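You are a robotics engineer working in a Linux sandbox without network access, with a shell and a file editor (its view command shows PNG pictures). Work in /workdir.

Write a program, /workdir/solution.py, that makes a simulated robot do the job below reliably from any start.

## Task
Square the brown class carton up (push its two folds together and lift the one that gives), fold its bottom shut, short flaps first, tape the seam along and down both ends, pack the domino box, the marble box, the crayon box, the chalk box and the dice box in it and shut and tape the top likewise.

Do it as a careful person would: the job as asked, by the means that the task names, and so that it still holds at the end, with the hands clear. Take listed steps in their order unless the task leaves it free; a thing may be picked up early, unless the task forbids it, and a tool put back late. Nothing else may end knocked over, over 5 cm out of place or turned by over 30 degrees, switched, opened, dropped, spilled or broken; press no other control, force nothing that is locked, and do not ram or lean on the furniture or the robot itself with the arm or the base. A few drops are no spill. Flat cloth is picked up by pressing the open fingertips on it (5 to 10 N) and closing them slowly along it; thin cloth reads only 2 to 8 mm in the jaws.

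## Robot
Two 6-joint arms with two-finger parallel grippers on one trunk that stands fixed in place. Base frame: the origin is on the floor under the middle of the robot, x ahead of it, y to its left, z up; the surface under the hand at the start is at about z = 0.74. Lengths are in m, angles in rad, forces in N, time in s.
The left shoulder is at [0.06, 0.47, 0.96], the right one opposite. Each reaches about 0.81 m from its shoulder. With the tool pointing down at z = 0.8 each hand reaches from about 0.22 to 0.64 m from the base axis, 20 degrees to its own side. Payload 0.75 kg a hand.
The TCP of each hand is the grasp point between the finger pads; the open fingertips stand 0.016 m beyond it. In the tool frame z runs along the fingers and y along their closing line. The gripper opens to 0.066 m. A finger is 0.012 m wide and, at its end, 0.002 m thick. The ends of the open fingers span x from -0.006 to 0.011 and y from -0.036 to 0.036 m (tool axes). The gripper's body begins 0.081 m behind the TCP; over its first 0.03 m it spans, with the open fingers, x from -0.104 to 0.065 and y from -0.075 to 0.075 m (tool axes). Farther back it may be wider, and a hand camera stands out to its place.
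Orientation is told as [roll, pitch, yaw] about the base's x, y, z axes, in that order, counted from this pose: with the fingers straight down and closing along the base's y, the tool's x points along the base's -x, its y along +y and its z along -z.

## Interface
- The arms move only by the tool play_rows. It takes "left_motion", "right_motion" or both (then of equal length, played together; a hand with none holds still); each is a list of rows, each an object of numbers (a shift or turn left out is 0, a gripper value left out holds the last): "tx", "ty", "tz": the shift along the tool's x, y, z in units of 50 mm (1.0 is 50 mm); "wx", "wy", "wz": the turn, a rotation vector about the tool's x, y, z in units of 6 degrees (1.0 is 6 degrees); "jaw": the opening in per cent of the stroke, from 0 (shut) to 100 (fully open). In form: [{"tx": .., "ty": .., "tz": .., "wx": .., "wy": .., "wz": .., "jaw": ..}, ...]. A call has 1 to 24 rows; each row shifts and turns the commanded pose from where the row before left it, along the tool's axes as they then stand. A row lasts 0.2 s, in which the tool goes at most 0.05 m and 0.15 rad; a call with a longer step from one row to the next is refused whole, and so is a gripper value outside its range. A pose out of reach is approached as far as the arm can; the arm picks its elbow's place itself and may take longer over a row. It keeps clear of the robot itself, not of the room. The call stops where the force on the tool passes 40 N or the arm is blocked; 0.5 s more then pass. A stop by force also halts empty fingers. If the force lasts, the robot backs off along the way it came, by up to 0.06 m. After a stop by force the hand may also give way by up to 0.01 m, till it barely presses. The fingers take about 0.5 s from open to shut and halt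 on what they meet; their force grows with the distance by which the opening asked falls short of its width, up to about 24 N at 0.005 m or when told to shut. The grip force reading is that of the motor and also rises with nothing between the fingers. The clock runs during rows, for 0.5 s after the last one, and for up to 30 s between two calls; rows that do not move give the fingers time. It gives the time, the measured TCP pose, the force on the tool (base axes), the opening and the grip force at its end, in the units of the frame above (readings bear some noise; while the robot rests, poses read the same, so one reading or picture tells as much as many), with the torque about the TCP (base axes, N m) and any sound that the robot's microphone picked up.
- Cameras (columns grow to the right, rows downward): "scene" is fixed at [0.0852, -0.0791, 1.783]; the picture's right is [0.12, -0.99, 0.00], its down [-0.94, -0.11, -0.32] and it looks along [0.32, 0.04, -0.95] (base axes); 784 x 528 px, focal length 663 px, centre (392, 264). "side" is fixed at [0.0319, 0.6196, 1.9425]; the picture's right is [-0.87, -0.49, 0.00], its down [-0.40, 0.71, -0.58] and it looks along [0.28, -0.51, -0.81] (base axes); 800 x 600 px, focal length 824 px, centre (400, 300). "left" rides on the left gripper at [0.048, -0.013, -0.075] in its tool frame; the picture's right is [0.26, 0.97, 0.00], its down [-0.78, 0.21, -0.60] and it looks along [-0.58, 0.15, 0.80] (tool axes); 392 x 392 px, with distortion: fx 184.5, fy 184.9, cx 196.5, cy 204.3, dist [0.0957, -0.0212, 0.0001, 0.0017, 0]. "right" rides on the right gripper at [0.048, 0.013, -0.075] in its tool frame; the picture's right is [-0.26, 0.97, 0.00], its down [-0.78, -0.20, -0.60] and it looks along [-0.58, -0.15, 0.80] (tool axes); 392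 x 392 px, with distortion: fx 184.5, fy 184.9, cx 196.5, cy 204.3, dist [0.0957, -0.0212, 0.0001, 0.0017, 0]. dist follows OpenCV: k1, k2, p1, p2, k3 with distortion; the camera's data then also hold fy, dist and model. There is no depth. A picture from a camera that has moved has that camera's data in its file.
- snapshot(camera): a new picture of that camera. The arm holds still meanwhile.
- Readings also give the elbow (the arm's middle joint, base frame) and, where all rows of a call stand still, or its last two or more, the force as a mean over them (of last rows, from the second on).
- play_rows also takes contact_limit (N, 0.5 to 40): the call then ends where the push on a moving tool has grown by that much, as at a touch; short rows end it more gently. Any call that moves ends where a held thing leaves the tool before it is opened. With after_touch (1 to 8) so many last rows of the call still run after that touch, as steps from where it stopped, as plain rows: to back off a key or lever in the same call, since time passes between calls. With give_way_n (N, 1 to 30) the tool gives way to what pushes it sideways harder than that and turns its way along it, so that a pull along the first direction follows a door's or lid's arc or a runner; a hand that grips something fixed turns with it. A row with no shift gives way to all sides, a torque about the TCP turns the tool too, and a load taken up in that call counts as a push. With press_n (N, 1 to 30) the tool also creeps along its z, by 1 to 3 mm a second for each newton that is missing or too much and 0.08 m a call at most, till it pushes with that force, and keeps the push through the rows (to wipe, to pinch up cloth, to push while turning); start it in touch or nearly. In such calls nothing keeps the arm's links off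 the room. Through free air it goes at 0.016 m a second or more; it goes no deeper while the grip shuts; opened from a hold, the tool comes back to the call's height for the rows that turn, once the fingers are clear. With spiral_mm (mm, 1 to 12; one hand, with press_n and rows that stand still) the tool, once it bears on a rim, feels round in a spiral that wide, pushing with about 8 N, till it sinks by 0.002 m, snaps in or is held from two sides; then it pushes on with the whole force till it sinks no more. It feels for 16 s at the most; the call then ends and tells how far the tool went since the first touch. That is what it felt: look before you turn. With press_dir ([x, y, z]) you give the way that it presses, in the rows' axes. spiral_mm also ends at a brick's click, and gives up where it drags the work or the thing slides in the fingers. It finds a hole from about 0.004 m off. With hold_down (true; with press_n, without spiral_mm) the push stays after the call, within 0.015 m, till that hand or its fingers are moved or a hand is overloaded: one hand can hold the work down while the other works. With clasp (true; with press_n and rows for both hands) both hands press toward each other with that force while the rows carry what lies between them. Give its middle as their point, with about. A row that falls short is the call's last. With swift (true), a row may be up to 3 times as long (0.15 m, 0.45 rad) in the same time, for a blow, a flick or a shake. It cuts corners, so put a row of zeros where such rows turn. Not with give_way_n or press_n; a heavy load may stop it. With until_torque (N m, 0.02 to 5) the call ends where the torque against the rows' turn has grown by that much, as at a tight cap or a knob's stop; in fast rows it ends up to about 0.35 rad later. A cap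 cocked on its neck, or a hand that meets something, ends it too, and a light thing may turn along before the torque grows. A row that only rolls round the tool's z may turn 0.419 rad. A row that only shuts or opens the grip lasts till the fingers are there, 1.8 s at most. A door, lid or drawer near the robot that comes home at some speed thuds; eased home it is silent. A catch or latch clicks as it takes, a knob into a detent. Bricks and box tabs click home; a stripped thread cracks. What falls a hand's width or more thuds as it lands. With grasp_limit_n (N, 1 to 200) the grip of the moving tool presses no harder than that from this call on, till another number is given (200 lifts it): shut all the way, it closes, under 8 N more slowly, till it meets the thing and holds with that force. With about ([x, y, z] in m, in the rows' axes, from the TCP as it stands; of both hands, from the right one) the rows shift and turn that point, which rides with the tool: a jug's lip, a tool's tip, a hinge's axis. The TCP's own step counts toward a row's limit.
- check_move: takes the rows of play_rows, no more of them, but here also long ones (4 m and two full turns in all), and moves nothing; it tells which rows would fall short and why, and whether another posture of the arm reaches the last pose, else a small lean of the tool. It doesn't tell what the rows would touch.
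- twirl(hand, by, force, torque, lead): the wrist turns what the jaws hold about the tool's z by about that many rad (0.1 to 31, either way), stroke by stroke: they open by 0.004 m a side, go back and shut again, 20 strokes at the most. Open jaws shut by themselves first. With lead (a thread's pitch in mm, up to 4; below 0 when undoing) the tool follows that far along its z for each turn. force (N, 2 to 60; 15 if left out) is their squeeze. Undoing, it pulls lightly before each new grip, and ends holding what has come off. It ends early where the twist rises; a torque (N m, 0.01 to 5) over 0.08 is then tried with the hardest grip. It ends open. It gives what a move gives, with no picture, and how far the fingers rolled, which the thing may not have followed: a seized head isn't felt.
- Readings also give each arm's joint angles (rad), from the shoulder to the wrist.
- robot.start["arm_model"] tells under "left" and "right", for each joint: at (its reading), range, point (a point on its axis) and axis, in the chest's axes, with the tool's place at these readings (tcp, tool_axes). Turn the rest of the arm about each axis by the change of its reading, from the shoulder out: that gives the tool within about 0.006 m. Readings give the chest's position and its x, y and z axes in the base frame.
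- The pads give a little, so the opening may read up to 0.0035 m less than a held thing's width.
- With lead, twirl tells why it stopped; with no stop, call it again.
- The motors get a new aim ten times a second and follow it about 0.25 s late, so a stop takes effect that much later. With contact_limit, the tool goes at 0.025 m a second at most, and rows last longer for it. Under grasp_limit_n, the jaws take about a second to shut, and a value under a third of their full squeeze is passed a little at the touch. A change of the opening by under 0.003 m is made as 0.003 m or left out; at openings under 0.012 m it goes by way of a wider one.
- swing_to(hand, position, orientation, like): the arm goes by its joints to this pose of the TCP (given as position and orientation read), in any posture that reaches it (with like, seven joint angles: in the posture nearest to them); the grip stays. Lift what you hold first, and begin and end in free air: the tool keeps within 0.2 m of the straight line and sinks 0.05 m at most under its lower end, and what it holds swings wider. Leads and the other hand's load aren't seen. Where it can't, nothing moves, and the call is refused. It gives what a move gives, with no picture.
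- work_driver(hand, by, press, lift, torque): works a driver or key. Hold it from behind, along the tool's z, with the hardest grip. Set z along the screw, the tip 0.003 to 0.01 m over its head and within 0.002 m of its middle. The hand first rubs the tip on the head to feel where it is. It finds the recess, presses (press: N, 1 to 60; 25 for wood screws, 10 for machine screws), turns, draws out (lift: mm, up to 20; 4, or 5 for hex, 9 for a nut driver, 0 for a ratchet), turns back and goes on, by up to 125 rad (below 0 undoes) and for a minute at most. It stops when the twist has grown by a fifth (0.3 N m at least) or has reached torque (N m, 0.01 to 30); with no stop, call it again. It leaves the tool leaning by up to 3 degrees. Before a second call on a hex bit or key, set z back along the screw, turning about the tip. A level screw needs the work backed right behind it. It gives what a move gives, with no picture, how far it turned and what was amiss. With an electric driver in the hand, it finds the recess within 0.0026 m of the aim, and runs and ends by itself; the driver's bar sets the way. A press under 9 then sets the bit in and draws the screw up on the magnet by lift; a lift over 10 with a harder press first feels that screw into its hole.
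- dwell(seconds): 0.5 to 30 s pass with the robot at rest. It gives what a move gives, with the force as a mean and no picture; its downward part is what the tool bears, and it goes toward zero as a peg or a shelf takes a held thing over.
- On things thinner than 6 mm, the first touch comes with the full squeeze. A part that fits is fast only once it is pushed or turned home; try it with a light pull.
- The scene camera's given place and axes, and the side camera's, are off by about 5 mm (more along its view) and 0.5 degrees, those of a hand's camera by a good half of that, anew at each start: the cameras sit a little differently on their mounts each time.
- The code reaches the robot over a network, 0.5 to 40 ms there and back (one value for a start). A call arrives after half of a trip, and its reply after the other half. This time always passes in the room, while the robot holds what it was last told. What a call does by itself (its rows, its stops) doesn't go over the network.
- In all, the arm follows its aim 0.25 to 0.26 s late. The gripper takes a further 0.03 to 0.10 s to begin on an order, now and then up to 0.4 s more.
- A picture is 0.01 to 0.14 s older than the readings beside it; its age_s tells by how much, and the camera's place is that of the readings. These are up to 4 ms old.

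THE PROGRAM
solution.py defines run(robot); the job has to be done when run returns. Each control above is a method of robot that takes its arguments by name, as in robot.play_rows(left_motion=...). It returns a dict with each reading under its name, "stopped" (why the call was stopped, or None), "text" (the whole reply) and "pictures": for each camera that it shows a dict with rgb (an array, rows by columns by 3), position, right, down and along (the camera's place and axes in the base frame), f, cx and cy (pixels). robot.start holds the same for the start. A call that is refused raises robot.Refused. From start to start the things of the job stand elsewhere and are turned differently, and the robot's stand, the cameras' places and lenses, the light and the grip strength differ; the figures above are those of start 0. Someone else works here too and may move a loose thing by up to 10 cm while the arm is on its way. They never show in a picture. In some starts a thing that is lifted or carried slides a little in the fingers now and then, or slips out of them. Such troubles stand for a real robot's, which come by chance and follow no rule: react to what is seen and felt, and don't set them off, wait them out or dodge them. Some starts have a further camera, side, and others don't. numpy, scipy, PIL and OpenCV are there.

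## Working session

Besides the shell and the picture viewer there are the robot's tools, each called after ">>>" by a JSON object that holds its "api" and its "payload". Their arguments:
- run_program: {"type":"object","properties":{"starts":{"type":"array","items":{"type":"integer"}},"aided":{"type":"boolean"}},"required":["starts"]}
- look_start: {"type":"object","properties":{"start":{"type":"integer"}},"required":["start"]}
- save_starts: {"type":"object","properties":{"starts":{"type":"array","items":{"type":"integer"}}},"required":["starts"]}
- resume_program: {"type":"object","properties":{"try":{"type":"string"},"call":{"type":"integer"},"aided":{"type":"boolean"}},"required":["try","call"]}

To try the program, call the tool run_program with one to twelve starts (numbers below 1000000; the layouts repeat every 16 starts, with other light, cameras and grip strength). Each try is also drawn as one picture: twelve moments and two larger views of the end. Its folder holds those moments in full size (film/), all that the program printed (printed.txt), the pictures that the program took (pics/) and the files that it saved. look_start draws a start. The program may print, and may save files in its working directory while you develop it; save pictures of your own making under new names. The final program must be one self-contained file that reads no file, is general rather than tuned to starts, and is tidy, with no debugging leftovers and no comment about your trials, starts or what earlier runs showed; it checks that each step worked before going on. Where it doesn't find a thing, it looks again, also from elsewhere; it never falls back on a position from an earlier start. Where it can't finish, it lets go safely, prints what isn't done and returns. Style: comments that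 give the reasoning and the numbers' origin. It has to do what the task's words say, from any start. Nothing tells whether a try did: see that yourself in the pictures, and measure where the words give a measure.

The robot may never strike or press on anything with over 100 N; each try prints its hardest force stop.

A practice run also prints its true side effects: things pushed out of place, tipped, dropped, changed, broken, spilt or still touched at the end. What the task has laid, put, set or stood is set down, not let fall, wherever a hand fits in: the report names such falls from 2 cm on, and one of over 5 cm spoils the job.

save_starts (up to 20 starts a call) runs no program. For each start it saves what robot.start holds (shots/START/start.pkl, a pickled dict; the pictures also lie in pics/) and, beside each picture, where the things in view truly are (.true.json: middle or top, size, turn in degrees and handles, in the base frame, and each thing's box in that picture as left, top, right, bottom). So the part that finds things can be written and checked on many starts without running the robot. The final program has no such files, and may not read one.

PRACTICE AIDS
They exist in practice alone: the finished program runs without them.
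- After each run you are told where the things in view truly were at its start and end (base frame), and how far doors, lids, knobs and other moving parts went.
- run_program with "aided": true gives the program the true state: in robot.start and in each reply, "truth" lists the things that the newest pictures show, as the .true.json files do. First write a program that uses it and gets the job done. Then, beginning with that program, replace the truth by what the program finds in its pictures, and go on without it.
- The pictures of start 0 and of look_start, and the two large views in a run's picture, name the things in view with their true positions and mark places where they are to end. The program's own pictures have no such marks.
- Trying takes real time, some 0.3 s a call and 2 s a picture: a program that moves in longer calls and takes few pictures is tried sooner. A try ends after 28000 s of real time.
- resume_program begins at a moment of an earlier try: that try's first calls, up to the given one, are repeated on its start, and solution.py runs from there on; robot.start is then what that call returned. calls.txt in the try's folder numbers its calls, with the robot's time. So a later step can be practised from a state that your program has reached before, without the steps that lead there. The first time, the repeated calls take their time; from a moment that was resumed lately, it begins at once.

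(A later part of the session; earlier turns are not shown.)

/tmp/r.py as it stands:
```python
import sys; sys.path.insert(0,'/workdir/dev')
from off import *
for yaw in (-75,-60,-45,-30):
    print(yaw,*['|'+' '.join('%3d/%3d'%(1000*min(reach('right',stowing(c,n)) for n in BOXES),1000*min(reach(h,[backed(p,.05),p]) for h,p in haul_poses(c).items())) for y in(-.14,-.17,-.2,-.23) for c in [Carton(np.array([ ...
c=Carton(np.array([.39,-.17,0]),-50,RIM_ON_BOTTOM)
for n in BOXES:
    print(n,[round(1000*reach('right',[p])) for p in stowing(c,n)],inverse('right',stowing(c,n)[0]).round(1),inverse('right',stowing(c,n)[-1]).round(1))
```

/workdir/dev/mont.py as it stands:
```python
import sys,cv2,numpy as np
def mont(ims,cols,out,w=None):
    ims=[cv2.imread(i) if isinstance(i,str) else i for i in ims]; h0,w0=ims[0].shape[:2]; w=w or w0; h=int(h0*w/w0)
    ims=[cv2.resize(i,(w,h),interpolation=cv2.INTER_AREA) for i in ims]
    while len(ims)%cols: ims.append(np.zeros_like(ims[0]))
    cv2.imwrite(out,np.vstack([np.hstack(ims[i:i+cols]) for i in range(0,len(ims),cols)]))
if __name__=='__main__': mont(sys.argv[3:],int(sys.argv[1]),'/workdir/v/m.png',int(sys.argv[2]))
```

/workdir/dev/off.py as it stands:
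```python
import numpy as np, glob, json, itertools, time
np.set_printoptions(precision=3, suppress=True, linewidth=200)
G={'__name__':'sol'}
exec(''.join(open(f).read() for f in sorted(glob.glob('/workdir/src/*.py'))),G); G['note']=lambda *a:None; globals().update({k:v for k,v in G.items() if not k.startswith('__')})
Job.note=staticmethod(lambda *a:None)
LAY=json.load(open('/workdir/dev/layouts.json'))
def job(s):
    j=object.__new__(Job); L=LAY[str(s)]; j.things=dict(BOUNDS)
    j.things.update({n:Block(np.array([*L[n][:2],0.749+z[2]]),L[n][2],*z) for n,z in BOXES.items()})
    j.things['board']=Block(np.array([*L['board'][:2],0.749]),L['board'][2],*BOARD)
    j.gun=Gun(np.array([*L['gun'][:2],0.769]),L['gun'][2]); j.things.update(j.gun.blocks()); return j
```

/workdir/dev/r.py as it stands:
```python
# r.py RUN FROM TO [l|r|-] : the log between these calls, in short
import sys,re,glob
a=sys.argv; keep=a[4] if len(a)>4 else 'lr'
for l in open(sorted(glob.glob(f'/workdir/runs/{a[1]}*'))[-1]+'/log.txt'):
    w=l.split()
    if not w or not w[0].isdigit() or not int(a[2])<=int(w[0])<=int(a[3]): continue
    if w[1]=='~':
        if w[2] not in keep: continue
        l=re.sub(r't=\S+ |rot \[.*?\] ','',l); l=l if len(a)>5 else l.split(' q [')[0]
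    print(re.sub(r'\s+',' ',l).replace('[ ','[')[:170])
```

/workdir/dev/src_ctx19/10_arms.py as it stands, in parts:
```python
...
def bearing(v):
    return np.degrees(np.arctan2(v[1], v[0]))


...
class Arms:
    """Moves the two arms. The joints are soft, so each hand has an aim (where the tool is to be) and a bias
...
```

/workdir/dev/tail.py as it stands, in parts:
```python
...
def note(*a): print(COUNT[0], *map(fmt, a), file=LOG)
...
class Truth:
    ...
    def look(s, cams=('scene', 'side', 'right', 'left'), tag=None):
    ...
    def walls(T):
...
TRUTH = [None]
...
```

```bash
cd /workdir; python3 dev/r.py 123_start43 104 154 - | cut -c1-175 | awk 'NR%1==0' | head -75; grep -v '    ~' runs/123_start46/log.txt | cut -c1-200 | sed -n 12,45p
```

```text
134 fit B(0.391,-0.076 y-86.1 c46) 0.987 0.012 
134 #### step 2 stand the carton up t=229 
134 fit B(0.390,-0.078 y-86.1 c46) 0.988 0.011 
134 stand (20 45 C(0.400,-0.180 y-55.0 c58 L0 R0 N0 F0)) 0.021 
154 fit C(0.392,-0.137 y-81.1 c91 L55 R-4 N-38 F79) 0.990 0.249 
45 gun Gun(handle=array([ 0.307, -0.536,  0.769]), yaw=np.float64(-12.75), side=1) 0.903 0.913
45 #### step 1 square the carton up t=96
45 blank [   0.384   -0.144 -107.75 ] 0.998
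45 slide B(0.384,-0.144 y-107.8 c0) B(0.425,-0.140 y-90.0 c0) -0.021 0.011
55 pressed [-0.    -0.    -0.012] [-4.3 -4.1 14.9]
61 fit B(0.429,-0.134 y-93.0 c11) 0.974 0.012
61 slide B(0.429,-0.134 y-93.0 c11) B(0.425,-0.140 y-90.0 c0) 0.010 0.011
70 down [0.437 0.005 0.76 ] [-1.7  2.2  4.8] [ 0.412 -0.45   0.759] [-2.2 -1.4  9. ]
75 push (-5.215 8.400 0.000 0.759) (0.416 -1.100 -0.002 0.763)
76 push (-5.373 12.200 0.000 0.760) (-0.063 -1.300 -0.003 0.764)
77 push (-4.437 13.200 0.001 0.759) (0.931 -1.600 -0.002 0.764)
78 push (-3.880 11.600 0.001 0.759) (0.347 -1.200 -0.004 0.765)
79 push (-3.906 11.300 -0.000 0.760) (-0.457 -1.300 -0.003 0.764)
80 push (-4.158 5.600 0.000 0.760) (2.943 -1.200 -0.009 0.765)
81 push (-5.809 8.400 0.002 0.760) (6.228 -0.200 -0.015 0.766)
82 push (-7.175 9.000 0.003 0.759) (8.677 0.400 -0.020 0.766)
83 push (-6.733 14.600 0.005 0.760) (11.515 0.400 -0.025 0.766)
84 push (-7.653 11.700 0.004 0.760) (13.907 3.400 -0.032 0.765)
115 fit B(0.433,-0.101 y-96.0 c43) 0.988 0.019
115 #### step 2 stand the carton up t=200
115 fit B(0.433,-0.101 y-96.0 c43) 0.988 0.019
115 stand (10 45 C(0.400,-0.180 y-55.0 c54 L0 R0 N0 F0)) 0.022
136 fit C(0.474,-0.194 y-39.2 c87 L-56 R-2 N84 F-32) 0.981 0.338
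146 fit C(0.415,-0.160 y-78.1 c45 L-4 R72 N0 F-84) 0.915 0.213
146 SNAG stand the carton up the carton is not to be seen search:1045 < carton:1125 < leave:1699 < stand_up:1689
147 == snag t=263 None
149 fit C(0.481,-0.188 y-39.5 c88 L-58 R-2 N84 F-24) 0.976 0.394
159 fit C(0.417,-0.161 y-82.0 c50 L-0 R74 N1 F-87) 0.922 0.218
159 SNAG stand the carton up the carton is not to be seen search:1045 < carton:1125
160 == snag t=298 None
162 fit C(0.481,-0.188 y-39.5 c88 L-58 R-2 N84 F-24) 0.976 0.393
172 fit C(0.414,-0.162 y-82.2 c49 L-1 R73 N3 F-84) 0.924 0.215
172 SNAG stand the carton up the carton is not to be seen search:1045 < carton:1125
173 == snag t=333 None
```

```bash
cd /workdir; awk '$1>=103 && $1<=153' runs/123_start43/log.txt | grep '~ r' | sed 's/    ~ //; s/ q \[.*//' | cut -c1-150 | awk '$1<108||$1>120'; echo;  awk '$1>=115 && $1<=136' runs/123_start46/log.txt | grep '~ r' | sed 's/    ~ //; s/ q \[.*//' | cut -c1-150; for r in 39 40 41 42 44 45; do grep -m1 -B1 ' stand (' runs/123_start$r/log.txt | tr '\n' ' '; echo; done; ls runs/123_start43/film runs/123_start43/shots | head -50 | tr '\n' ' '
```

```text
103 r t=176.0 at [ 0.435 -0.381  0.767] miss [-3 29 -1] rot [0 0 0] bias [-1 -6  2] F [  0 -14   2] w 0.0659
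104 r t=177.0 at [ 0.433 -0.382  0.773] miss [-1 30  6] rot [0 0 0] bias [-1 -6  2] F [  1 -12  -2] w 0.0659
105 r t=177.9 at [ 0.434 -0.379  0.791] miss [-1 29  1] rot [0 0 0] bias [-1 -6  8] F [  0 -11   0] w 0.0659
106 r t=178.9 at [ 0.434 -0.376  0.807] miss [-2 28 -3] rot [0 0 0] bias [ 0 -5 12] F [  0 -11   0] w 0.0659
107 r t=179.8 at [ 0.436 -0.37   0.823] miss [-4 27 -7] rot [0 0 0] bias [ 0 -4 14] F [  1 -11   0] w 0.0659
121 r t=193.2 at [ 0.421 -0.21   0.947] miss [  0   2 -21] rot [0 0 0] bias [-1  3 21] F [-3 -3 -2] w 0.0659
122 r t=194.3 at [ 0.42  -0.194  0.947] miss [ -1   0 -21] rot [0 0 0] bias [-2  5 21] F [-3 -3 -1] w 0.0659
123 r t=195.5 at [ 0.417 -0.178  0.945] miss [  2  -3 -21] rot [0 0 0] bias [-2  6 21] F [-3 -2  0] w 0.0659
125 r t=217.2 at [ 0.42  -0.197  0.937] miss [  1 -11 -21] rot [0 0 0] bias [-1  6 21] F [1 0 5] w 0.0659
126 r t=218.3 at [ 0.425 -0.233  0.933] miss [ -1  -9 -20] rot [0 0 0] bias [-1  6 21] F [ 2 -1  4] w 0.0659
127 r t=219.5 at [ 0.427 -0.267  0.922] miss [ -1  -9 -17] rot [0 0 0] bias [-1  6 21] F [2 0 1] w 0.0659
128 r t=220.6 at [ 0.428 -0.297  0.909] miss [  1  -9 -16] rot [ 0 -1  0] bias [-1  6 21] F [3 1 0] w 0.0659
129 r t=221.8 at [ 0.431 -0.325  0.897] miss [  0 -11 -22] rot [0 0 0] bias [-1  6 21] F [1 1 0] w 0.0659
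130 r t=222.9 at [ 0.434 -0.35   0.88 ] miss [ -1 -11 -26] rot [-1  1  0] bias [-1  6 21] F [1 0 1] w 0.0659
131 r t=224.1 at [ 0.436 -0.371  0.854] miss [ -2 -11 -26] rot [-1  1  0] bias [-1  6 21] F [1 0 2] w 0.0659
132 r t=225.6 at [ 0.435 -0.398  0.938] miss [  2 -10 -13] rot [-1 -1  0] bias [-1  6 21] F [ 1  0 -2] w 0.0659
133 r t=229.0 at [ 0.222 -0.62   1.11 ] miss [-2  0 10] rot [-2 -1 -1] bias [0 0 0] F [ 0  0 -2] w 0.0659
135 r t=234.0 at [ 0.247 -0.168  1.002] miss [-3  0 -4] rot [0 0 0] bias [0 0 0] F [0 0 1] w 0.0659
136 r t=235.2 at [ 0.247 -0.166  0.912] miss [-3 -3 -4] rot [-1  0  0] bias [0 0 0] F [-1  1  0] w 0.0659
137 r t=235.9 at [ 0.246 -0.168  0.909] miss [-1  0 -1] rot [0 0 0] bias [-2 -2 -3] F [0 0 0] w 0.0659
138 r t=237.2 at [ 0.282 -0.148  0.866] miss [1 3 2] rot [1 0 0] bias [-2 -2 -3] F [-1 -1  0] w 0.0659
139 r t=238.5 at [ 0.297 -0.149  0.903] miss [ 3  4 12] rot [2 0 0] bias [-2 -2 -3] F [ 0  0 -3] w 0.0659
140 r t=239.4 at [ 0.3   -0.144  0.914] miss [0 0 1] rot [1 0 0] bias [0 1 6] F [ 1  0 -2] w 0.0659
141 r t=240.6 at [ 0.303 -0.145  0.918] miss [-3  1 -3] rot [0 0 0] bias [0 1 6] F [-2 -4  1] w 0.0041
142 r t=244.5 at [ 0.455 -0.127  1.023] miss [-3  0 -8] rot [-1  0  1] bias [0 1 6] F [-3 -3  1] w 0.0027
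143 r t=245.3 at [ 0.457 -0.128  1.02 ] miss [-4  1 -5] rot [-1  0  1] bias [-2  1  0] F [ 0 -2  4] w 0.0027
144 r t=246.0 at [ 0.456 -0.129  1.019] miss [-3  2 -4] rot [0 0 0] bias [-5  2 -4] F [ 3 -1  8] w 0.0024
145 r t=247.4 at [ 0.457 -0.131  1.012] miss [ -5   3 -22] rot [-2  2  1] bias [-5  2 -4] F [ 5 -2 22] w 0.0024
146 r t=248.1 at [ 0.456 -0.132  1.012] miss [ -3   5 -22] rot [-1  0  1] bias [-9  5 -4] F [-2 -6 19] w 0.0024
147 r t=248.9 at [ 0.456 -0.132  1.011] miss [ -4   5 -21] rot [0 0 1] bias [-11   9  -4] F [-2 -7 19] w 0.0024
148 r t=250.2 at [ 0.457 -0.131  1.012] miss [ 0 -1 -1] rot [0 0 0] bias [0 0 0] F [-3 -2  3] w 0.0024
149 r t=251.4 at [ 0.457 -0.131  1.013] miss [ 0 -1 -1] rot [0 0 0] bias [0 0 0] F [-4 -2 -1] w 0.0659
150 r t=252.8 at [ 0.46  -0.134  1.088] miss [-1 -2 -3] rot [0 0 0] bias [0 0 0] F [-5 -2 -3] w 0.0659
151 r t=253.5 at [ 0.46  -0.134  1.089] miss [-1 -2 -3] rot [0 0 0] bias [0 0 0] F [-2 -1 -1] w 0.0659
153 r t=259.8 at [ 0.224 -0.621  1.117] miss [-4  1  3] rot [-2  0  0] bias [0 0 0] F [2 0 1] w 0.0659

116 r t=204.6 at [ 0.273 -0.16   0.997] miss [-1  2 -5] rot [-1  0  0] bias [0 0 0] F [0 1 1] w 0.0660
117 r t=205.9 at [ 0.272 -0.158  0.91 ] miss [ 0 -1 -7] rot [-1  0  0] bias [0 0 0] F [1 0 2] w 0.0660
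118 r t=206.6 at [ 0.273 -0.16   0.903] miss [0 1 0] rot [0 0 0] bias [ 0  0 -6] F [1 0 2] w 0.0660
119 r t=207.8 at [ 0.314 -0.157  0.857] miss [1 4 4] rot [1 0 0] bias [ 0  0 -6] F [ 0 -1  1] w 0.0660
120 r t=209.3 at [ 0.331 -0.157  0.895] miss [ 2  3 13] rot [ 2 -1  0] bias [ 0  0 -6] F [ 0  0 -1] w 0.0660
121 r t=210.2 at [ 0.332 -0.156  0.904] miss [1 2 3] rot [0 0 0] bias [2 2 4] F [ 0  0 -1] w 0.0660
122 r t=210.9 at [ 0.333 -0.154  0.908] miss [-1 -1  0] rot [0 0 0] bias [2 3 7] F [ 0  1 -1] w 0.0660
123 r t=212.1 at [ 0.335 -0.154  0.912] miss [-3 -1 -4] rot [0 1 1] bias [2 3 7] F [-1  0 -1] w 0.0034
124 r t=216.1 at [ 0.471 -0.149  1.04 ] miss [-20  20 -25] rot [-2  3  4] bias [2 3 7] F [ 1 -9 12] w 0.0034
125 r t=217.4 at [ 0.471 -0.151  1.039] miss [-20  21 -24] rot [-1  3  4] bias [-14  19 -13] F [  3 -14  24] w 0.0034
126 r t=218.3 at [ 0.427 -0.099  0.998] miss [ 24 -30  17] rot [ 1 -2 -6] bias [-24  28 -26] F [0 0 2] w 0.0027
127 r t=219.7 at [ 0.427 -0.103  0.99 ] miss [ 23 -27   0] rot [ 0 -2 -5] bias [-24  28 -26] F [-3 -4 25] w 0.0031
128 r t=220.8 at [ 0.428 -0.105  0.99 ] miss [ 22 -25   0] rot [-1 -1 -4] bias [ -5   7 -26] F [-7 -2 24] w 0.0034
129 r t=222.0 at [ 0.455 -0.132  0.976] miss [-5  3 14] rot [ 1 -1 -2] bias [ 13 -13 -26] F [-4 -1 11] w 0.0031
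130 r t=222.9 at [ 0.454 -0.133  0.976] miss [1 1 1] rot [ 0  0 -1] bias [0 0 0] F [-3 -3  3] w 0.0027
131 r t=224.1 at [ 0.454 -0.133  0.976] miss [1 1 1] rot [0 0 0] bias [0 0 0] F [0 0 1] w 0.0660
132 r t=225.4 at [ 0.454 -0.135  1.052] miss [ 3  1 -1] rot [0 0 0] bias [0 0 0] F [-5 -3 -2] w 0.0660
133 r t=226.1 at [ 0.454 -0.135  1.052] miss [ 3  1 -2] rot [0 0 0] bias [0 0 0] F [-2 -1  0] w 0.0660
135 r t=232.8 at [ 0.221 -0.622  1.118] miss [-1  2  2] rot [-1  0 -1] bias [0 0 0] F [ 2 -1  1] w 0.0660
115 fit B(0.423,0.010 y-96.4 c45) 0.992 0.019 115 stand (10 45 C(0.400,-0.180 y-55.0 c56 L0 R0 N0 F0)) 0.020 
122 fit B(0.437,-0.077 y-104.6 c49) 0.986 0.015 122 stand (20 38 C(0.400,-0.180 y-55.0 c60 L0 R0 N0 F0)) 0.022 
136 fit B(0.408,-0.080 y-82.0 c43) 0.971 0.010 136 stand (10 45 C(0.400,-0.180 y-55.0 c54 L0 R0 N0 F0)) 0.022 
119 fit B(0.390,-0.143 y-75.4 c42) 0.989 0.013 119 stand (0 45 C(0.400,-0.190 y-55.0 c54 L0 R0 N0 F0)) 0.020 
114 fit B(0.430,-0.147 y-86.1 c51) 0.989 0.008 114 stand (10 30 C(0.400,-0.190 y-55.0 c62 L0 R0 N0 F0)) 0.021 
156 fit B(0.396,0.009 y-73.1 c46) 0.988 0.006 156 stand (10 38 C(0.400,-0.190 y-55.0 c57 L0 R0 N0 F0)) 0.021 
runs/123_start43/film: 00_0s.png 01_36s.png 02_61s.png 03_101s.png 04_135s.png 05_159s.png 06_229s.png 07_278s.png 08_349s.png 09_424s.png 10_438s.png 11_474s.png  runs/123_start43/shots: 0002.pkl 0002_scene.jpg 0004.pkl 0004_left.jpg 0006.pkl 0006_left.jpg 0008.pkl 0008_left.jpg 0011.pkl 0011_left.jpg 0013.pkl 0013_left.jpg 0017.pkl 0017_left.jpg 0019.pkl 0019_left.jpg 0021.pkl 0021_left.jpg 0025.pkl 0025_right.jpg 0027.pkl 0027_right.jpg 0029.pkl 0029_right.jpg 0031.pkl 0031_right.jpg 0034.pkl 0034_right.jpg 0036.pkl 0036_right.jpg 0040.pkl 0040_right.jpg 0042.pkl 0042_right.jpg 0045.pkl 
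```

```bash
cd /workdir; for r in 39 41 42; do n=$(grep -m1 ' stand (' runs/123_start$r/log.txt | cut -d' ' -f1); awk -v n=$n '$1>=n+4 && $1<=n+15' runs/123_start$r/log.txt | grep '~ r' | sed 's/    ~ //; s/ q \[.*//' | cut -c1-150; echo; done; python3 dev/mont.py 3 500 runs/123_start43/shots/0134_scene.jpg runs/123_start43/shots/0154_scene.jpg runs/123_start46/shots/0115_scene.jpg runs/123_start46/shots/0136_scene.jpg runs/123_start41/shots/0136_scene.jpg runs/123_start42/shots/0119_scene.jpg
```

```text
119 r t=214.0 at [ 0.305 -0.042  0.863] miss [0 3 2] rot [0 0 0] bias [ 1 -2 -3] F [-1 -1  1] w 0.0660
120 r t=215.5 at [ 0.321 -0.044  0.897] miss [ 1  3 15] rot [ 2  0 -1] bias [ 1 -2 -3] F [ 0  0 -3] w 0.0660
121 r t=216.5 at [ 0.322 -0.04   0.908] miss [1 0 4] rot [1 0 0] bias [2 1 9] F [ 0  0 -2] w 0.0660
122 r t=217.2 at [ 0.323 -0.039  0.914] miss [ 0 -2 -2] rot [0 0 0] bias [ 2  1 12] F [ 0  4 -3] w 0.0660
123 r t=218.4 at [ 0.326 -0.04   0.919] miss [-4  0 -6] rot [-1  0  0] bias [ 2  1 12] F [-1  0  1] w 0.0038
124 r t=222.3 at [ 0.454 -0.127  1.029] miss [ -2  -1 -14] rot [-2  1  0] bias [ 2  1 12] F [-3 -2  0] w 0.0025
125 r t=223.2 at [ 0.454 -0.128  1.024] miss [-3  0 -9] rot [-1  0  0] bias [0 0 1] F [ 2 -1  4] w 0.0025
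126 r t=224.0 at [ 0.454 -0.13   1.016] miss [-2  2 -1] rot [0 0 1] bias [-2  0 -7] F [ 2 -1  4] w 0.0025
127 r t=225.3 at [ 0.456 -0.13   1.004] miss [ -4   2 -14] rot [-1  1  1] bias [-2  0 -7] F [ 3  0 19] w 0.0026
128 r t=226.1 at [ 0.455 -0.13   1.004] miss [ -3   2 -14] rot [-1  1  1] bias [-5  2 -7] F [ 2 -2 15] w 0.0025
129 r t=226.8 at [ 0.455 -0.131  1.005] miss [ -3   3 -15] rot [0 0 0] bias [-8  4 -7] F [ 3 -2 16] w 0.0025
130 r t=227.9 at [ 0.456 -0.13   1.005] miss [-1 -1  0] rot [0 0 0] bias [0 0 0] F [3 3 6] w 0.0025

140 r t=235.2 at [ 0.266 -0.174  0.903] miss [ 0 -1  0] rot [0 0 0] bias [-3 -4 -6] F [0 2 0] w 0.0659
141 r t=236.5 at [ 0.304 -0.165  0.855] miss [2 6 5] rot [1 0 0] bias [-3 -4 -6] F [-1 -2  0] w 0.0659
142 r t=238.1 at [ 0.318 -0.161  0.894] miss [ 5  5 13] rot [ 2 -1 -1] bias [-3 -4 -6] F [ 0  0 -2] w 0.0659
143 r t=239.0 at [ 0.323 -0.158  0.904] miss [1 2 4] rot [ 1 -1  0] bias [1 0 5] F [ 0  0 -1] w 0.0659
144 r t=239.8 at [ 0.324 -0.156  0.908] miss [-1  0  0] rot [0 0 0] bias [2 1 8] F [ 0  0 -3] w 0.0659
145 r t=240.9 at [ 0.329 -0.16   0.913] miss [-6  3 -6] rot [0 1 1] bias [2 1 8] F [-1 -5  4] w 0.0044
146 r t=244.8 at [ 0.455 -0.131  1.027] miss [ -4   1 -12] rot [-1  1  1] bias [2 1 8] F [-2 -4  1] w 0.0026
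147 r t=245.8 at [ 0.455 -0.131  1.024] miss [-5  1 -9] rot [-1  1  0] bias [-2  2 -2] F [2 0 6] w 0.0026
148 r t=246.6 at [ 0.454 -0.132  1.017] miss [-3  2 -2] rot [-1  0  0] bias [-5  4 -9] F [ 3 -2  8] w 0.0026
149 r t=247.9 at [ 0.46  -0.135  1.011] miss [ -9   5 -21] rot [-2  2  1] bias [-5  4 -9] F [ 6  0 26] w 0.0026
150 r t=248.7 at [ 0.456 -0.137  1.01 ] miss [ -6   7 -20] rot [-1  1  1] bias [-13   8  -9] F [ 2 -6 21] w 0.0026
151 r t=249.4 at [ 0.457 -0.137  1.01 ] miss [ -6   7 -20] rot [0 0 1] bias [-17  14  -9] F [ 3 -7 21] w 0.0026

123 r t=247.3 at [ 0.296 -0.238  0.857] miss [2 4 2] rot [1 0 0] bias [-2 -2 -4] F [-1 -3  1] w 0.0660
124 r t=248.9 at [ 0.313 -0.234  0.898] miss [3 5 9] rot [ 2 -1  0] bias [-2 -2 -4] F [-1  0 -1] w 0.0660
125 r t=249.7 at [ 0.315 -0.23   0.903] miss [0 1 4] rot [0 0 0] bias [0 2 3] F [ 0  0 -2] w 0.0660
126 r t=250.4 at [ 0.316 -0.229  0.907] miss [0 0 0] rot [0 0 0] bias [1 3 6] F [ 1  0 -1] w 0.0660
127 r t=251.6 at [ 0.318 -0.23   0.909] miss [-2  1 -2] rot [-1  0  1] bias [1 3 6] F [ 1 -2  0] w 0.0037
128 r t=255.3 at [ 0.452 -0.14   1.022] miss [-2  0 -7] rot [-1  1  0] bias [1 3 6] F [-2 -2  0] w 0.0024
129 r t=256.1 at [ 0.452 -0.139  1.019] miss [-1  0 -4] rot [0 0 0] bias [-1  3  1] F [-2 -2  1] w 0.0024
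130 r t=256.8 at [ 0.453 -0.14   1.019] miss [-2  0 -4] rot [0 0 0] bias [-2  3 -2] F [4 1 5] w 0.0024
131 r t=258.1 at [ 0.454 -0.139  1.006] miss [ -4  -1 -16] rot [-1  1  0] bias [-2  3 -2] F [ 2  2 18] w 0.0027
132 r t=258.9 at [ 0.452 -0.141  1.007] miss [ -2   1 -17] rot [-1  1  0] bias [-5  2 -2] F [ 1 -2 17] w 0.0024
133 r t=260.0 at [ 0.452 -0.14   1.007] miss [0 0 0] rot [0 0 0] bias [0 0 0] F [-2 -2  0] w 0.0024
134 r t=261.2 at [ 0.452 -0.14   1.006] miss [0 0 1] rot [0 0 0] bias [0 0 0] F [-1 -1  0] w 0.0660
```

View /workdir/v/m.png

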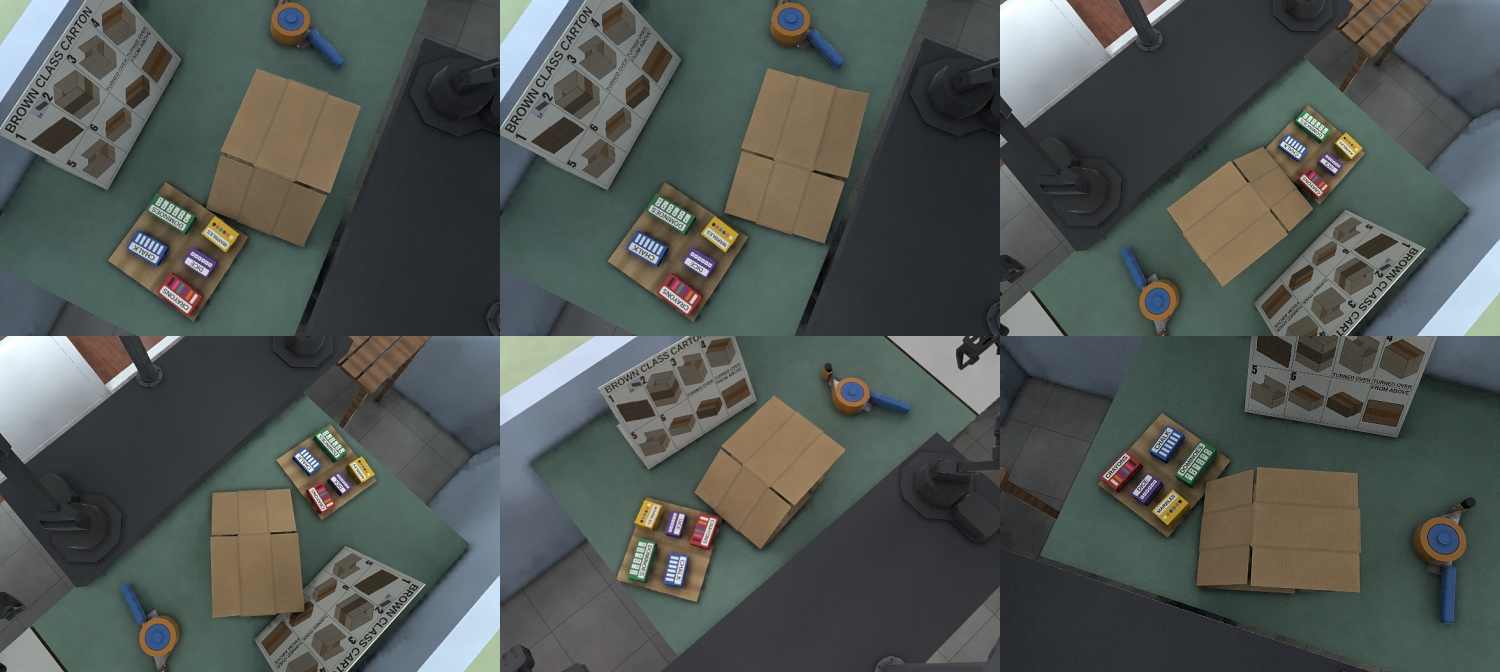

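```bash
cd /workdir; grep -n 'def ' src/32_eyes.py; sed -n '/def search/,/def boxes\|def box(/p' src/32_eyes.py | head -130; sed -n '/def come_away/,$p' src/40_job.py; cat dev/build.py
```

```text
10:def moved(pose, change):
15:def compose(pose, local):
19:def climb(score, start, steps, halvings=5):
37:    def __init__(self, picture, pose, gains=None):
45:    def balance(self, rgb):
52:    def colour(self, *names):
58:    def white(self):
61:    def pixels(self, points, pose=None):
66:    def point(self, pixel, z):
70:    def stencil(self, shape):
80:    def mask(self, shape):
85:    def cover(self, evidence, shape):
91:    def edges(self):
96:    def trace(self, line):
101:    def misfit(self, evidence, shape):
107:    def taped(self, carton, face, places):
109:        def saturation(sides):
115:    def blobs(self, colour, z):
120:    def rim(self, shape):
128:    def beyond(self, pixels, shape, pose):
140:def match(sights, shape, starts, steps, bonus=lambda values: 0):
143:    def score(values):
157:def finger_corners(views, mount):
170:def calibrate(blank, scene, shots, mounts):
178:    def unpack(values):
183:    def cameras(values):
188:    def misses(values):
205:def viewpoints(hand, target, count, above=0.88):
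232:    def __init__(self, arms, things):
237:    def view(self, camera='scene'):
250:    def tour(self, hand, postures):
260:    def search(self, what, find, hand, near, above=0.88):
270:    def calibrate(self):
287:    def blank(self):
288:        def find(views):
297:    def card(self, view):
304:    def fits(self, views, thing, share):
309:    def tube_in(self, views, guess):
310:        def tube(values):
317:    def tube(self, guess):
320:    def carton_in(self, views, guess):
322:        def carton(values):
325:        def bonus(values):
345:    def carton(self, guess):
350:    def gun_spots(views, rise=0):
355:    def gun_in(self, views, near=None):
358:        def fit(side):
360:            def gun(values):
380:    def gun(self):
386:    def box_in(views, name, floor, where, near=None):
390:        def box(values):
401:    def board_in(views, boxes, blank):
403:        def board(values):
413:    def goods(self, blank):
414:        def find(views):
    def search(self, what, find, hand, near, above=0.88):
        """find(views) gives a thing or None. The scene camera is asked first, and then the hand looks from two sides."""
        views = [self.view()]
        found = find(views)
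        if found is None and hand:
            found = find(views + [view for view, _ in self.tour(hand, viewpoints(hand, near, 3, above))])
        if found is None:
            raise Snag(f'{what} is not to be seen')
        return found

    def calibrate(self):
        """The joints' readings are off by up to 7 degrees, which puts the tape gun's roller 3 cm from where it is read.
        The offsets do not change, and eight views of the flat carton from each hand give them to about 0.3 degrees."""
        for _ in range(3):
            blank = self.blank()
            shots = {hand: self.tour(hand, viewpoints(hand, blank.at(WIDTH / 2), 8)) for hand in HANDS}
            if np.linalg.norm(self.blank().footprint() - blank.footprint(), axis=1).max() > 0.008:
                continue        # it has been moved meanwhile
            blank, fixed, offsets, mounts, miss = calibrate(blank, self.view(), shots, self.mounts)
            note('calibrated', blank, miss, *[np.degrees(offsets[hand]) for hand in HANDS], *[mounts[hand][0] * 1000 for hand in HANDS])
            if miss < 1:
                self.fixed, self.mounts, self.latest = fixed, mounts, (None, None)
                for hand in HANDS:
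                    self.arms.offsets[hand] += offsets[hand]
                return
        raise Snag('the cameras and the arms do not agree')

    def blank(self):
        def find(views):
            starts = itertools.product(np.arange(0.28, 0.58, 0.05), np.arange(-0.4, 0.05, 0.05), range(-130, -49, 16))
            values, share = match([(view, view.colour('card') - view.colour('table')) for view in views],
                                  lambda v: Blank(level(v), v[2]).shape(), starts, (0.02, 0.02, 6))
            note('blank', values, share)
            return Blank(level(values), values[2]) if share > 0.8 else None

        return self.search('the flat carton', find, 'right', np.array([0.42, -0.25, TABLE]))

    def card(self, view):
        """The evidence for the carton. The board and the reel are brown too, and count for nothing, as do the boxes."""
        brown = [solid for name in ('board', 'reel') if name in self.things for solid in self.things[name].shape()]
        card, boxes = view.colour('card'), cv2.dilate(cv2.erode(view.colour(*BOXES), np.ones((2, 2))), np.ones((21, 21)))
        other = 0.5 * (1 - card) * (1 - boxes) * (view.value > 0.42)
        return card * (1 - view.mask(brown) if brown else 1) - np.maximum(view.colour('table'), other)

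    def fits(self, views, thing, share):
        misfit = min(view.misfit(self.card(view), thing.shape()) for view in views)
        note('fit', thing, share, misfit)
        return thing if share > 0.45 and misfit < 0.1 else None

    def tube_in(self, views, guess):
        def tube(values):
            return Blank(level(values), values[2], max(values[3], 1))

        starts = [(*guess.middle[:2] + (x, y), guess.yaw + yaw, corner) for x in SEARCH for y in SEARCH for yaw in (-20, 0, 20) for corner in (5, 45)]
        values, share = match([(view, self.card(view)) for view in views], lambda v: tube(v).shape(), starts, (0.015, 0.015, 6, 8))
        return self.fits(views, tube(values), share)

    def tube(self, guess):
        return self.search('the opened carton', lambda views: self.tube_in(views, guess), 'right', guess.at(0.05), 0.96)

    def carton_in(self, views, guess):
        """First the walls are placed, then each flap is tried at all angles. Its free edge shows even in front of card."""
        def carton(values):
            return Carton(level(values), values[2], guess.rim, values[3], dict(zip(guess.flaps, values[4:])))

        def bonus(values):
            """In pixels; a flap that is 20 degrees from where it is expected costs about two rows of them."""
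            tried = carton(values)
            return sum(4 * view.trace(tried.edge(wall, FLAP)) for view in views for wall in tried.flaps) - 12 * np.abs(values[4:] - flaps).sum()

        sights, flaps = [(view, self.card(view)) for view in views], np.array(list(guess.flaps.values()), float)
        starts = [(*guess.middle[:2] + (x, y), guess.yaw + yaw, guess.corner) for x in SEARCH for y in SEARCH for yaw in range(-75, 76, 25)]
        values, _ = match(sights, lambda v: carton([*v, *flaps]).shape(), starts, (0.015, 0.015, 6, 8))
        values, picks, folded = np.append(values, flaps), np.eye(8)[4:], guess.flaps['far'] > 20
        # Folded flaps lie within the outline, where they are hard to see. They are known by touch instead.
        for _ in range(0 if folded else 2):
            starts = [values + pick * (angle - values @ pick) for pick in picks for angle in range(-40, 111, 10)]
            values, share = match(sights, lambda v: carton(v).shape(), [values] + starts, (0.004, 0.004, 2, 3, 6, 6, 6, 6), bonus)
        if folded or guess.rim == RIM_ON_BOTTOM:
            # Long flaps that are down, above or below, keep the corners square, and with less left open the fit is closer.
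            rest = [90, *values[4:]]
            place, share = match(sights, lambda v: carton([*v, *rest]).shape(), [values[:3]], (0.004, 0.004, 2))
            values = [*place, *rest]
        return self.fits(views, carton(values), share)

    def carton(self, guess):
        hand = 'right' if all(self.arms.aim[each] is PARKED[each] for each in HANDS) else None
        return self.search('the carton', lambda views: self.carton_in(views, guess), hand, guess.at(0), guess.rim + FLAP + 0.04)

    @staticmethod
    def gun_spots(views, rise=0):
        """Its handle and hub are blue as the chalk box is, but it is on the right."""
        spots = (spot for view in views for spot in view.blobs('chalk', TABLE + GUN_THICK / 2 + rise))
        return [spot for spot in spots if 0.15 < spot[0] < 0.85 and -0.95 < spot[1] < -0.28]

    def gun_in(self, views, near=None):
        sights = [(view, view.colour('chalk') - view.colour('table', 'card')) for view in views]

        def fit(side):
            """The gun, and the shares of its handle and its reel that show."""
            def gun(values):
                return Gun(level(values) + Z * (TABLE + GUN_THICK / 2), values[2], side)

            starts = [(*(spot - back * way(yaw))[:2], yaw) for spot in self.gun_spots(views, Gun.RESTS[side][1])
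                      for yaw in range(-180, 180, 15) for back in (0, 0.13)] + ([(*near.handle[:2], near.yaw)] if near else [])
            reels = [(view, view.colour('chalk' if abs(side) == 1 else 'tape') - view.colour('table')) for view in views]
            values, share = match(sights, lambda v: gun(v).shape()[:1], starts, (0.01, 0.01, 6),
                                  lambda v: sum(view.cover(evidence, gun(v).shape()[1:])[0] for view, evidence in reels))
            if not share:
                return None, 0, 0
            return gun(values), share, max(np.divide(*view.cover(evidence > 0, gun(values).shape()[1:])) for view, evidence in reels)

        for sides in (1,), (-1,), (0, 2):
            found, handle, reel = max(map(fit, sides), key=lambda each: each[1] + each[2])
            note('gun', found, handle, reel)
            # Unless the gun lies on its frame, that hides half of the handle from above, and three quarters on a slant.
            if reel > 0.3 and handle > (0.6 if sides == (1,) else 0.2 if len(views) > 1 and reel > 0.8 else 0.42):
                return found
        return None

    def gun(self):
        """A gun that has fallen may lie at the picture's edge: the hand then looks at what shows of it."""
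        spots = self.gun_spots([self.view()]) or [(0.42, -0.6, TABLE)]
        return self.search('the tape gun', self.gun_in, 'right', np.median(spots, axis=0))

    @staticmethod
    def box_in(views, name, floor, where, near=None):
        """The box whose foot is at the height floor(place), at a place that where(place) allows. Its label is white."""
        size = BOXES[name]

    def come_away(self):
        """Put back what is carried, let go and park. Each move is tried, whatever became of the one before."""
        arms = self.arms
        moves = []
        if self.load and arms.width(self.load[0]) > 0.012:
            carrier, put_back = self.load
            moves += [lambda: arms.go(carrier, self.raised(carrier, arms.pose(carrier), max(0.06, 1.03 - arms.pose(carrier)[0][2])), step=0.02), put_back]
        for hand in reversed(HANDS):       # the right hand pushes, the left one holds
            arms.yield_up(hand)
            if np.linalg.norm(arms.pose(hand)[0] - PARKED[hand][0]) > 0.05:
                opening = arms.width(hand) + (0.045 if 0.0012 < arms.width(hand) < 0.012 else 0.012)       # a flap needs more than a box
                moves += [lambda hand=hand, opening=opening: arms.let_go({hand: 100 * min(1, opening / STROKE)}),
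                          lambda hand=hand: arms.go(hand, self.raised(hand, self.clear_of(hand, arms.pose(hand), 0.03), 0.03), step=0.015),
                          lambda hand=hand: arms.go(hand, self.raised(hand, arms.pose(hand), max(0.06, 1.05 - arms.pose(hand)[0][2])))]
        for move in moves + [self.park]:
            try:
                move()
            except Snag as snag:
                print(f'While coming away: {snag}.')
        self.load = None

    def persist(self, what, step):
        """Every step sets out from what is seen, so that it can be tried again. Returns whether it has been done."""
        for attempt in range(6):
            try:
                if attempt and self.carton:
                    self.carton = self.eyes.carton(self.carton)
                step()
                return True
            except (Snag, ValueError, cv2.error) as snag:       # a picture that shows too little makes a fit fail
                print(f'Trying to {what}: {snag}.')
                self.note('SNAG', what, snag, trail(snag))
                self.check('snag')
                self.come_away()
        return False

    def steps(self):
        def sealing(side):
            return [(f'shut the {side} and tape one half of it', self.tape_half), ('turn the carton round', self.turn_round),
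                    (f'tape the other half of the {side}', self.tape_half)]

        return [('look round', self.survey), ('square the carton up', self.square), ('stand the carton up', self.stand_up),
                ('pull the carton square', self.true_up), *sealing('bottom'), ('turn the carton over', self.turn_over),
                *((f'pack the {name} box', partial(self.pack, name)) for name in BOXES), *sealing('top'),
                ('put the tape gun back', self.return_gun)]


def run(robot):
    job = Job(robot)
    steps = job.steps()
    while steps and job.persist(*steps[0]):
        del steps[0]
    print('Not done: ' + '; '.join(what for what, _ in steps) + '.' if steps else 'The carton is packed and taped.')
# build.py [run step] [-l last] : src/*.py + dev/tail.py -> solution.py ; prints the call to resume from
import sys,glob,re
a=sys.argv[1:]; last=None
if '-l' in a: i=a.index('-l'); last=int(a[i+1]); del a[i:i+2]
res=None; steps=None
if '-s' in a: i=a.index('-s'); steps=a[i+1]; del a[i:i+2]
if a:
    run=sorted(glob.glob('/workdir/runs/'+a[0]+'*'))[-1].split('/')[-1]; res=(run,int(a[1]))
    for l in open(f'/workdir/runs/{run}/log.txt'):
        if re.match(r'\d+ #### (step|end) %s\b'%a[1],l): print('resume',run,'call',l.split()[0])
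s=''.join(open(f).read() for f in sorted(glob.glob('/workdir/src/*.py')))+open('/workdir/dev/tail.py').read()+(open('/workdir/dev/exp.py').read() if steps else '')+f'\nRESUME={res!r}\nLAST={last!r}\nSTEPS={steps!r}\n'
open('/workdir/solution.py','w').write(s); compile(s,'solution.py','exec')
```

```bash
cd /workdir; cat >> dev/exp.py <<'E'


def filmed(j, step, split=True):
    "a picture and the truth after every move"
    inner = Arms.follow
    def shot():
        T = TRUTH[0].look(('scene',)); 
        try: T.update(TRUTH[0].look(('side',)))
        except Exception: pass
        t = T.get('brown class carton') or {}; w = TRUTH[0].walls(T)
        note('   FILM', 'mid %s up %s corner %.0f u %.0f' % (w[0], (-w[3]).round(2), w[4], bearing(w[1])) if w else 'unseen', {k.replace(' flap', ''): v['now'] for k, v in T.items() if 'flap' in k and abs(v['now']) > 3}.items().__repr__()[11:])
    def follow(self, paths, *a, **k):
        n = len(next(iter(paths.values())))
        for i in (range(n) if split and n > 2 and n < 12 else [None]):
            inner(self, paths if i is None else {h: [p[i]] for h, p in paths.items()}, *a, **k); shot()
    Arms.follow = follow
    try: step()
    except Snag as e: note('snag', e)
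    finally: Arms.follow = inner
E
python3 dev/build.py 123_start43 2 -s "filmed(j,j.stand_up)"
```

```text
resume 123_start43 call 134
```

>>> {"api": "resume_program", "payload": {"try": "123_start43", "call": 134, "aided": true}}

```text
start 43: the program ran to its end; ended at 268 s after 84 calls; force stops 0; side effects: none; picture: runs/124_start43/film.png
truly, at the start (base frame, m): brown class carton middle [0.43, -0.121, 0.742], turned -102.0 degrees; domino box middle [0.586, 0.092, 0.767], turned -6.0 degrees; brown class carton inside top [0.386, -0.111, 0.828], turned -102.0 degrees; marble box middle [0.452, 0.086, 0.768], turned -13.0 degrees; crayon box middle [0.479, 0.254, 0.763], turned -11.0 degrees; chalk box middle [0.601, 0.191, 0.762], turned -4.0 degrees; dice box middle [0.468, 0.168, 0.765], turned -7.0 degrees; goods board middle [0.534, 0.16, 0.744], turned -99.0 degrees; brown class carton left bottom flap middle [0.35, -0.067, 0.749], turned to 0.0 degrees (shut 90.0, open 0.0); brown class carton front bottom flap middle [0.338, -0.101, 0.742], turned to 0.0 degrees (shut 90.0, open 0.0); brown class carton back bottom flap middle [0.302, -0.267, 0.752], turned to 0.0 degrees (shut 90.0, open 0.0); brown class carton left wall middle [0.437, -0.087, 0.749], turned to 2.0 degrees (shut 90.0, open 0.0); brown class carton back wall middle [0.394, -0.287, 0.752], turned to 178.0 degrees (shut 90.0, open 0.0); brown class carton right bottom flap middle [0.298, -0.302, 0.745], turned to -0.0 degrees (shut 90.0, open 0.0); brown class carton right wall middle [0.386, -0.321, 0.745], turned to 2.0 degrees (shut 90.0, open 0.0); brown class carton left top flap middle [0.525, -0.106, 0.749], turned to 0.0 degrees (shut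 90.0, open 0.0)
truly, at the end (base frame, m): brown class carton middle [0.398, -0.05, 0.876], turned -60.0 degrees; domino box middle [0.587, 0.095, 0.767], turned -5.0 degrees; brown class carton inside top [0.474, -0.007, 0.921], turned -60.0 degrees; marble box middle [0.453, 0.088, 0.768], turned -12.0 degrees; crayon box middle [0.48, 0.256, 0.763], turned -10.0 degrees; chalk box middle [0.602, 0.193, 0.762], turned -3.0 degrees; dice box middle [0.469, 0.171, 0.765], turned -6.0 degrees
truly, parts that move: brown class carton left bottom flap turns from 90 (shut) to 0 (open) degrees: 0 at the start, 0 to 0 on the way, 0 at the end; brown class carton front bottom flap turns from 90 (shut) to 0 (open) degrees: 0 at the start, 0 to 0.4 on the way, 0.4 at the end; brown class carton back bottom flap turns from 90 (shut) to 0 (open) degrees: 0 at the start, -29.9 to 0 on the way, -8.4 at the end; brown class carton left wall turns from 90 (shut) to 0 (open) degrees: 2 at the start, 2 to 114 on the way, 34.3 at the end; brown class carton back wall turns from 90 (shut) to 0 (open) degrees: 178 at the start, 66 to 178 on the way, 145.7 at the end; brown class carton right bottom flap turns from 90 (shut) to 0 (open) degrees: -0 at the start, -0 to -0 on the way, -0 at the end; brown class carton right wall turns from 90 (shut) to 0 (open) degrees: 2 at the start, 2 to 114 on the way, 34.3 at the end; brown class carton left top flap turns from 90 (shut) to 0 (open) degrees: 0 at the start, 0 to 0 on the way, -0 at the end
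```

```bash
cd /workdir; grep  '~ r\|FILM' runs/124_start43/log.txt | sed 's/    ~ //; s/ q \[.*//; s/bias \[[^]]*\]//' | cut -c1-170 | tail -48; ls runs/124_start43/shots/*.jpg | sed 's/.*\///' | tr '\n' ' '
```

```text
145 r t=237.3 at [ 0.282 -0.149  0.866] miss [0 4 2] rot [1 0 0]  F [ 0 -2  1] w 0.0659
147    FILM mid [ 0.394 -0.147  0.803] up [-1.   -0.05  0.  ] corner 44 u -87 [])
148 r t=238.8 at [ 0.298 -0.147  0.904] miss [ 2  3 11] rot [2 0 0]  F [-1  0 -2] w 0.0659
150    FILM mid [ 0.4   -0.147  0.811] up [-1.   -0.09  0.03] corner 50 u -85 [])
151 r t=239.7 at [ 0.301 -0.146  0.913] miss [-1  2  2] rot [1 0 0]  F [-1  0 -2] w 0.0659
153    FILM mid [ 0.402 -0.146  0.816] up [-0.99 -0.09  0.06] corner 51 u -85 [])
154 r t=240.6 at [ 0.302 -0.143  0.918] miss [-2 -1 -2] rot [-1  0  0]  F [ 0  3 -1] w 0.0659
156    FILM mid [ 0.402 -0.144  0.818] up [-0.99 -0.09  0.06] corner 52 u -85 [])
157 r t=241.8 at [ 0.303 -0.144  0.92 ] miss [-3  0 -5] rot [-1  0  0]  F [-1 -1  1] w 0.0041
159    FILM mid [ 0.406 -0.145  0.808] up [-0.99  0.04  0.14] corner 38 u -92 [('back bottom', -28.6)])
160 r t=242.7 at [ 0.302 -0.145  0.937] miss [-1  1 -1] rot [0 0 1]  F [ 0  0 -2] w 0.0035
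162    FILM mid [ 0.396 -0.143  0.821] up [-0.97  0.04  0.25] corner 36 u -93 [('back bottom', -24.0)])
163 r t=243.8 at [ 0.322 -0.145  0.95 ] miss [-2  3 -4] rot [-1  0  2]  F [-2 -5  4] w 0.0035
165    FILM mid [ 0.41  -0.144  0.825] up [-0.97  0.    0.26] corner 38 u -90 [('back bottom', -28.9)])
166 r t=244.8 at [ 0.342 -0.141  0.98 ] miss [-3  1  0] rot [-1  0  1]  F [ 0 -2  0] w 0.0038
168    FILM mid [ 0.419 -0.142  0.844] up [-0.94 -0.05  0.33] corner 42 u -86 [('back bottom', -29.9)])
169 r t=245.9 at [ 0.357 -0.138  1.018] miss [ 0  0 -8] rot [-2  0  1]  F [-1 -1 -1] w 0.0032
171    FILM mid [ 0.41  -0.14   0.871] up [-0.83 -0.11  0.55] corner 43 u -81 [('back bottom', -23.0)])
172 r t=247.0 at [ 0.376 -0.135  1.039] miss [ 0 -1 -9] rot [-2  0  1]  F [-1 -1  0] w 0.0027
174    FILM mid [ 0.406 -0.139  0.886] up [-0.71 -0.14  0.69] corner 43 u -76 [('back bottom', -21.0)])
175 r t=248.1 at [ 0.395 -0.133  1.05 ] miss [ 0 -1 -8] rot [-1  0  1]  F [-2 -2 -2] w 0.0027
177    FILM mid [ 0.408 -0.143  0.895] up [-0.61 -0.15  0.78] corner 43 u -71 [('back bottom', -19.0)])
178 r t=249.1 at [ 0.414 -0.13   1.051] miss [ 0 -1 -9] rot [-2  0  1]  F [-2 -2 -2] w 0.0027
180    FILM mid [ 0.413 -0.144  0.896] up [-0.51 -0.16  0.84] corner 41 u -67 [('back bottom', -19.0)])
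181 r t=250.2 at [ 0.438 -0.131  1.044] miss [ -4   2 -12] rot [-2  1  1]  F [-2 -2  2] w 0.0027
183    FILM mid [ 0.427 -0.143  0.892] up [-0.43 -0.17  0.89] corner 37 u -64 [('back bottom', -18.9)])
184 r t=251.3 at [ 0.456 -0.128  1.025] miss [ -3   1 -10] rot [-2  1  1]  F [-2 -3  3] w 0.0027
186    FILM mid [ 0.431 -0.134  0.881] up [-0.26 -0.16  0.95] corner 27 u -59 [('back bottom', -15.5)])
187 r t=252.1 at [ 0.455 -0.128  1.02 ] miss [-2  1 -5] rot [-1  0  0]  F [-3 -4  3] w 0.0024
189    FILM mid [ 0.43  -0.131  0.879] up [-0.22 -0.14  0.97] corner 22 u -58 [('back bottom', -14.2)])
190 r t=253.0 at [ 0.456 -0.129  1.019] miss [-4  2 -4] rot [0 0 1]  F [ 3 -1  8] w 0.0024
192    FILM mid [ 0.431 -0.131  0.879] up [-0.2  -0.12  0.97] corner 20 u -59 [('back bottom', -13.1)])
193 r t=254.6 at [ 0.46  -0.13   1.012] miss [ -8   3 -22] rot [-2  2  1]  F [ 6 -2 22] w 0.0024
195    FILM mid [ 0.439 -0.125  0.876] up [-0.04 -0.03  1.  ] corner 10 u -58 [])
196 r t=255.4 at [ 0.457 -0.133  1.011] miss [ -4   6 -21] rot [-1  1  1]  F [ 1 -7 20] w 0.0024
198    FILM mid [ 0.434 -0.128  0.876] up [-0.05 -0.03  1.  ] corner 9 u -58 [('back bottom', -3.6)])
199 r t=256.3 at [ 0.457 -0.133  1.012] miss [ -5   6 -22] rot [0 0 1]  F [ 2 -6 19] w 0.0024
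201    FILM mid [ 0.434 -0.128  0.876] up [-0.05 -0.03  1.  ] corner 9 u -58 [('back bottom', -4.1)])
202 r t=257.8 at [ 0.458 -0.132  1.013] miss [-1 -1 -1] rot [0 0 0]  F [-2 -2  2] w 0.0024
204    FILM mid [ 0.435 -0.128  0.878] up [-0.09 -0.06  0.99] corner 10 u -58 [('back bottom', -7.0)])
205 r t=259.1 at [ 0.458 -0.132  1.013] miss [-1 -1 -1] rot [0 0 0]  F [-1 -1 -1] w 0.0659
207    FILM mid [ 0.441 -0.109  0.884] up [-0.2  -0.12  0.97] corner 32 u -60 [('back bottom', -8.2)])
208 r t=260.6 at [ 0.461 -0.134  1.089] miss [-1 -4 -3] rot [-1  0  0]  F [-2 -1  0] w 0.0659
210    FILM mid [ 0.479 -0.085  0.878] up [0.02 0.01 1.  ] corner 34 u -61 [('back bottom', -8.4)])
211 r t=261.5 at [ 0.46  -0.134  1.089] miss [ 0 -3 -3] rot [0 0 0]  F [-2 -2 -1] w 0.0659
213    FILM mid [ 0.476 -0.086  0.876] up [0. 0. 1.] corner 34 u -61 [('back bottom', -8.4)])
215 r t=268.0 at [ 0.223 -0.62   1.117] miss [-3  0  3] rot [-2  0  0]  F [ 0 -2  2] w 0.0659
217    FILM unseen [])
0135_scene.jpg 0137_scene.jpg 0138_side.jpg 0140_scene.jpg 0141_side.jpg 0143_scene.jpg 0144_side.jpg 0146_scene.jpg 0147_side.jpg 0149_scene.jpg 0150_side.jpg 0152_scene.jpg 0153_side.jpg 0155_scene.jpg 0156_side.jpg 0158_scene.jpg 0159_side.jpg 0161_scene.jpg 0162_side.jpg 0164_scene.jpg 0165_side.jpg 0167_scene.jpg 0168_side.jpg 0170_scene.jpg 0171_side.jpg 0173_scene.jpg 0174_side.jpg 0176_scene.jpg 0177_side.jpg 0179_scene.jpg 0180_side.jpg 0182_scene.jpg 0183_side.jpg 0185_scene.jpg 0186_side.jpg 0188_scene.jpg 0189_side.jpg 0191_scene.jpg 0192_side.jpg 0194_scene.jpg 0195_side.jpg 0197_scene.jpg 0198_side.jpg 0200_scene.jpg 0201_side.jpg 0203_scene.jpg 0204_side.jpg 0206_scene.jpg 0207_side.jpg 0209_scene.jpg 0210_side.jpg 0212_scene.jpg 0213_side.jpg 0216_scene.jpg 0217_side.jpg 0218_scene.jpg 
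```

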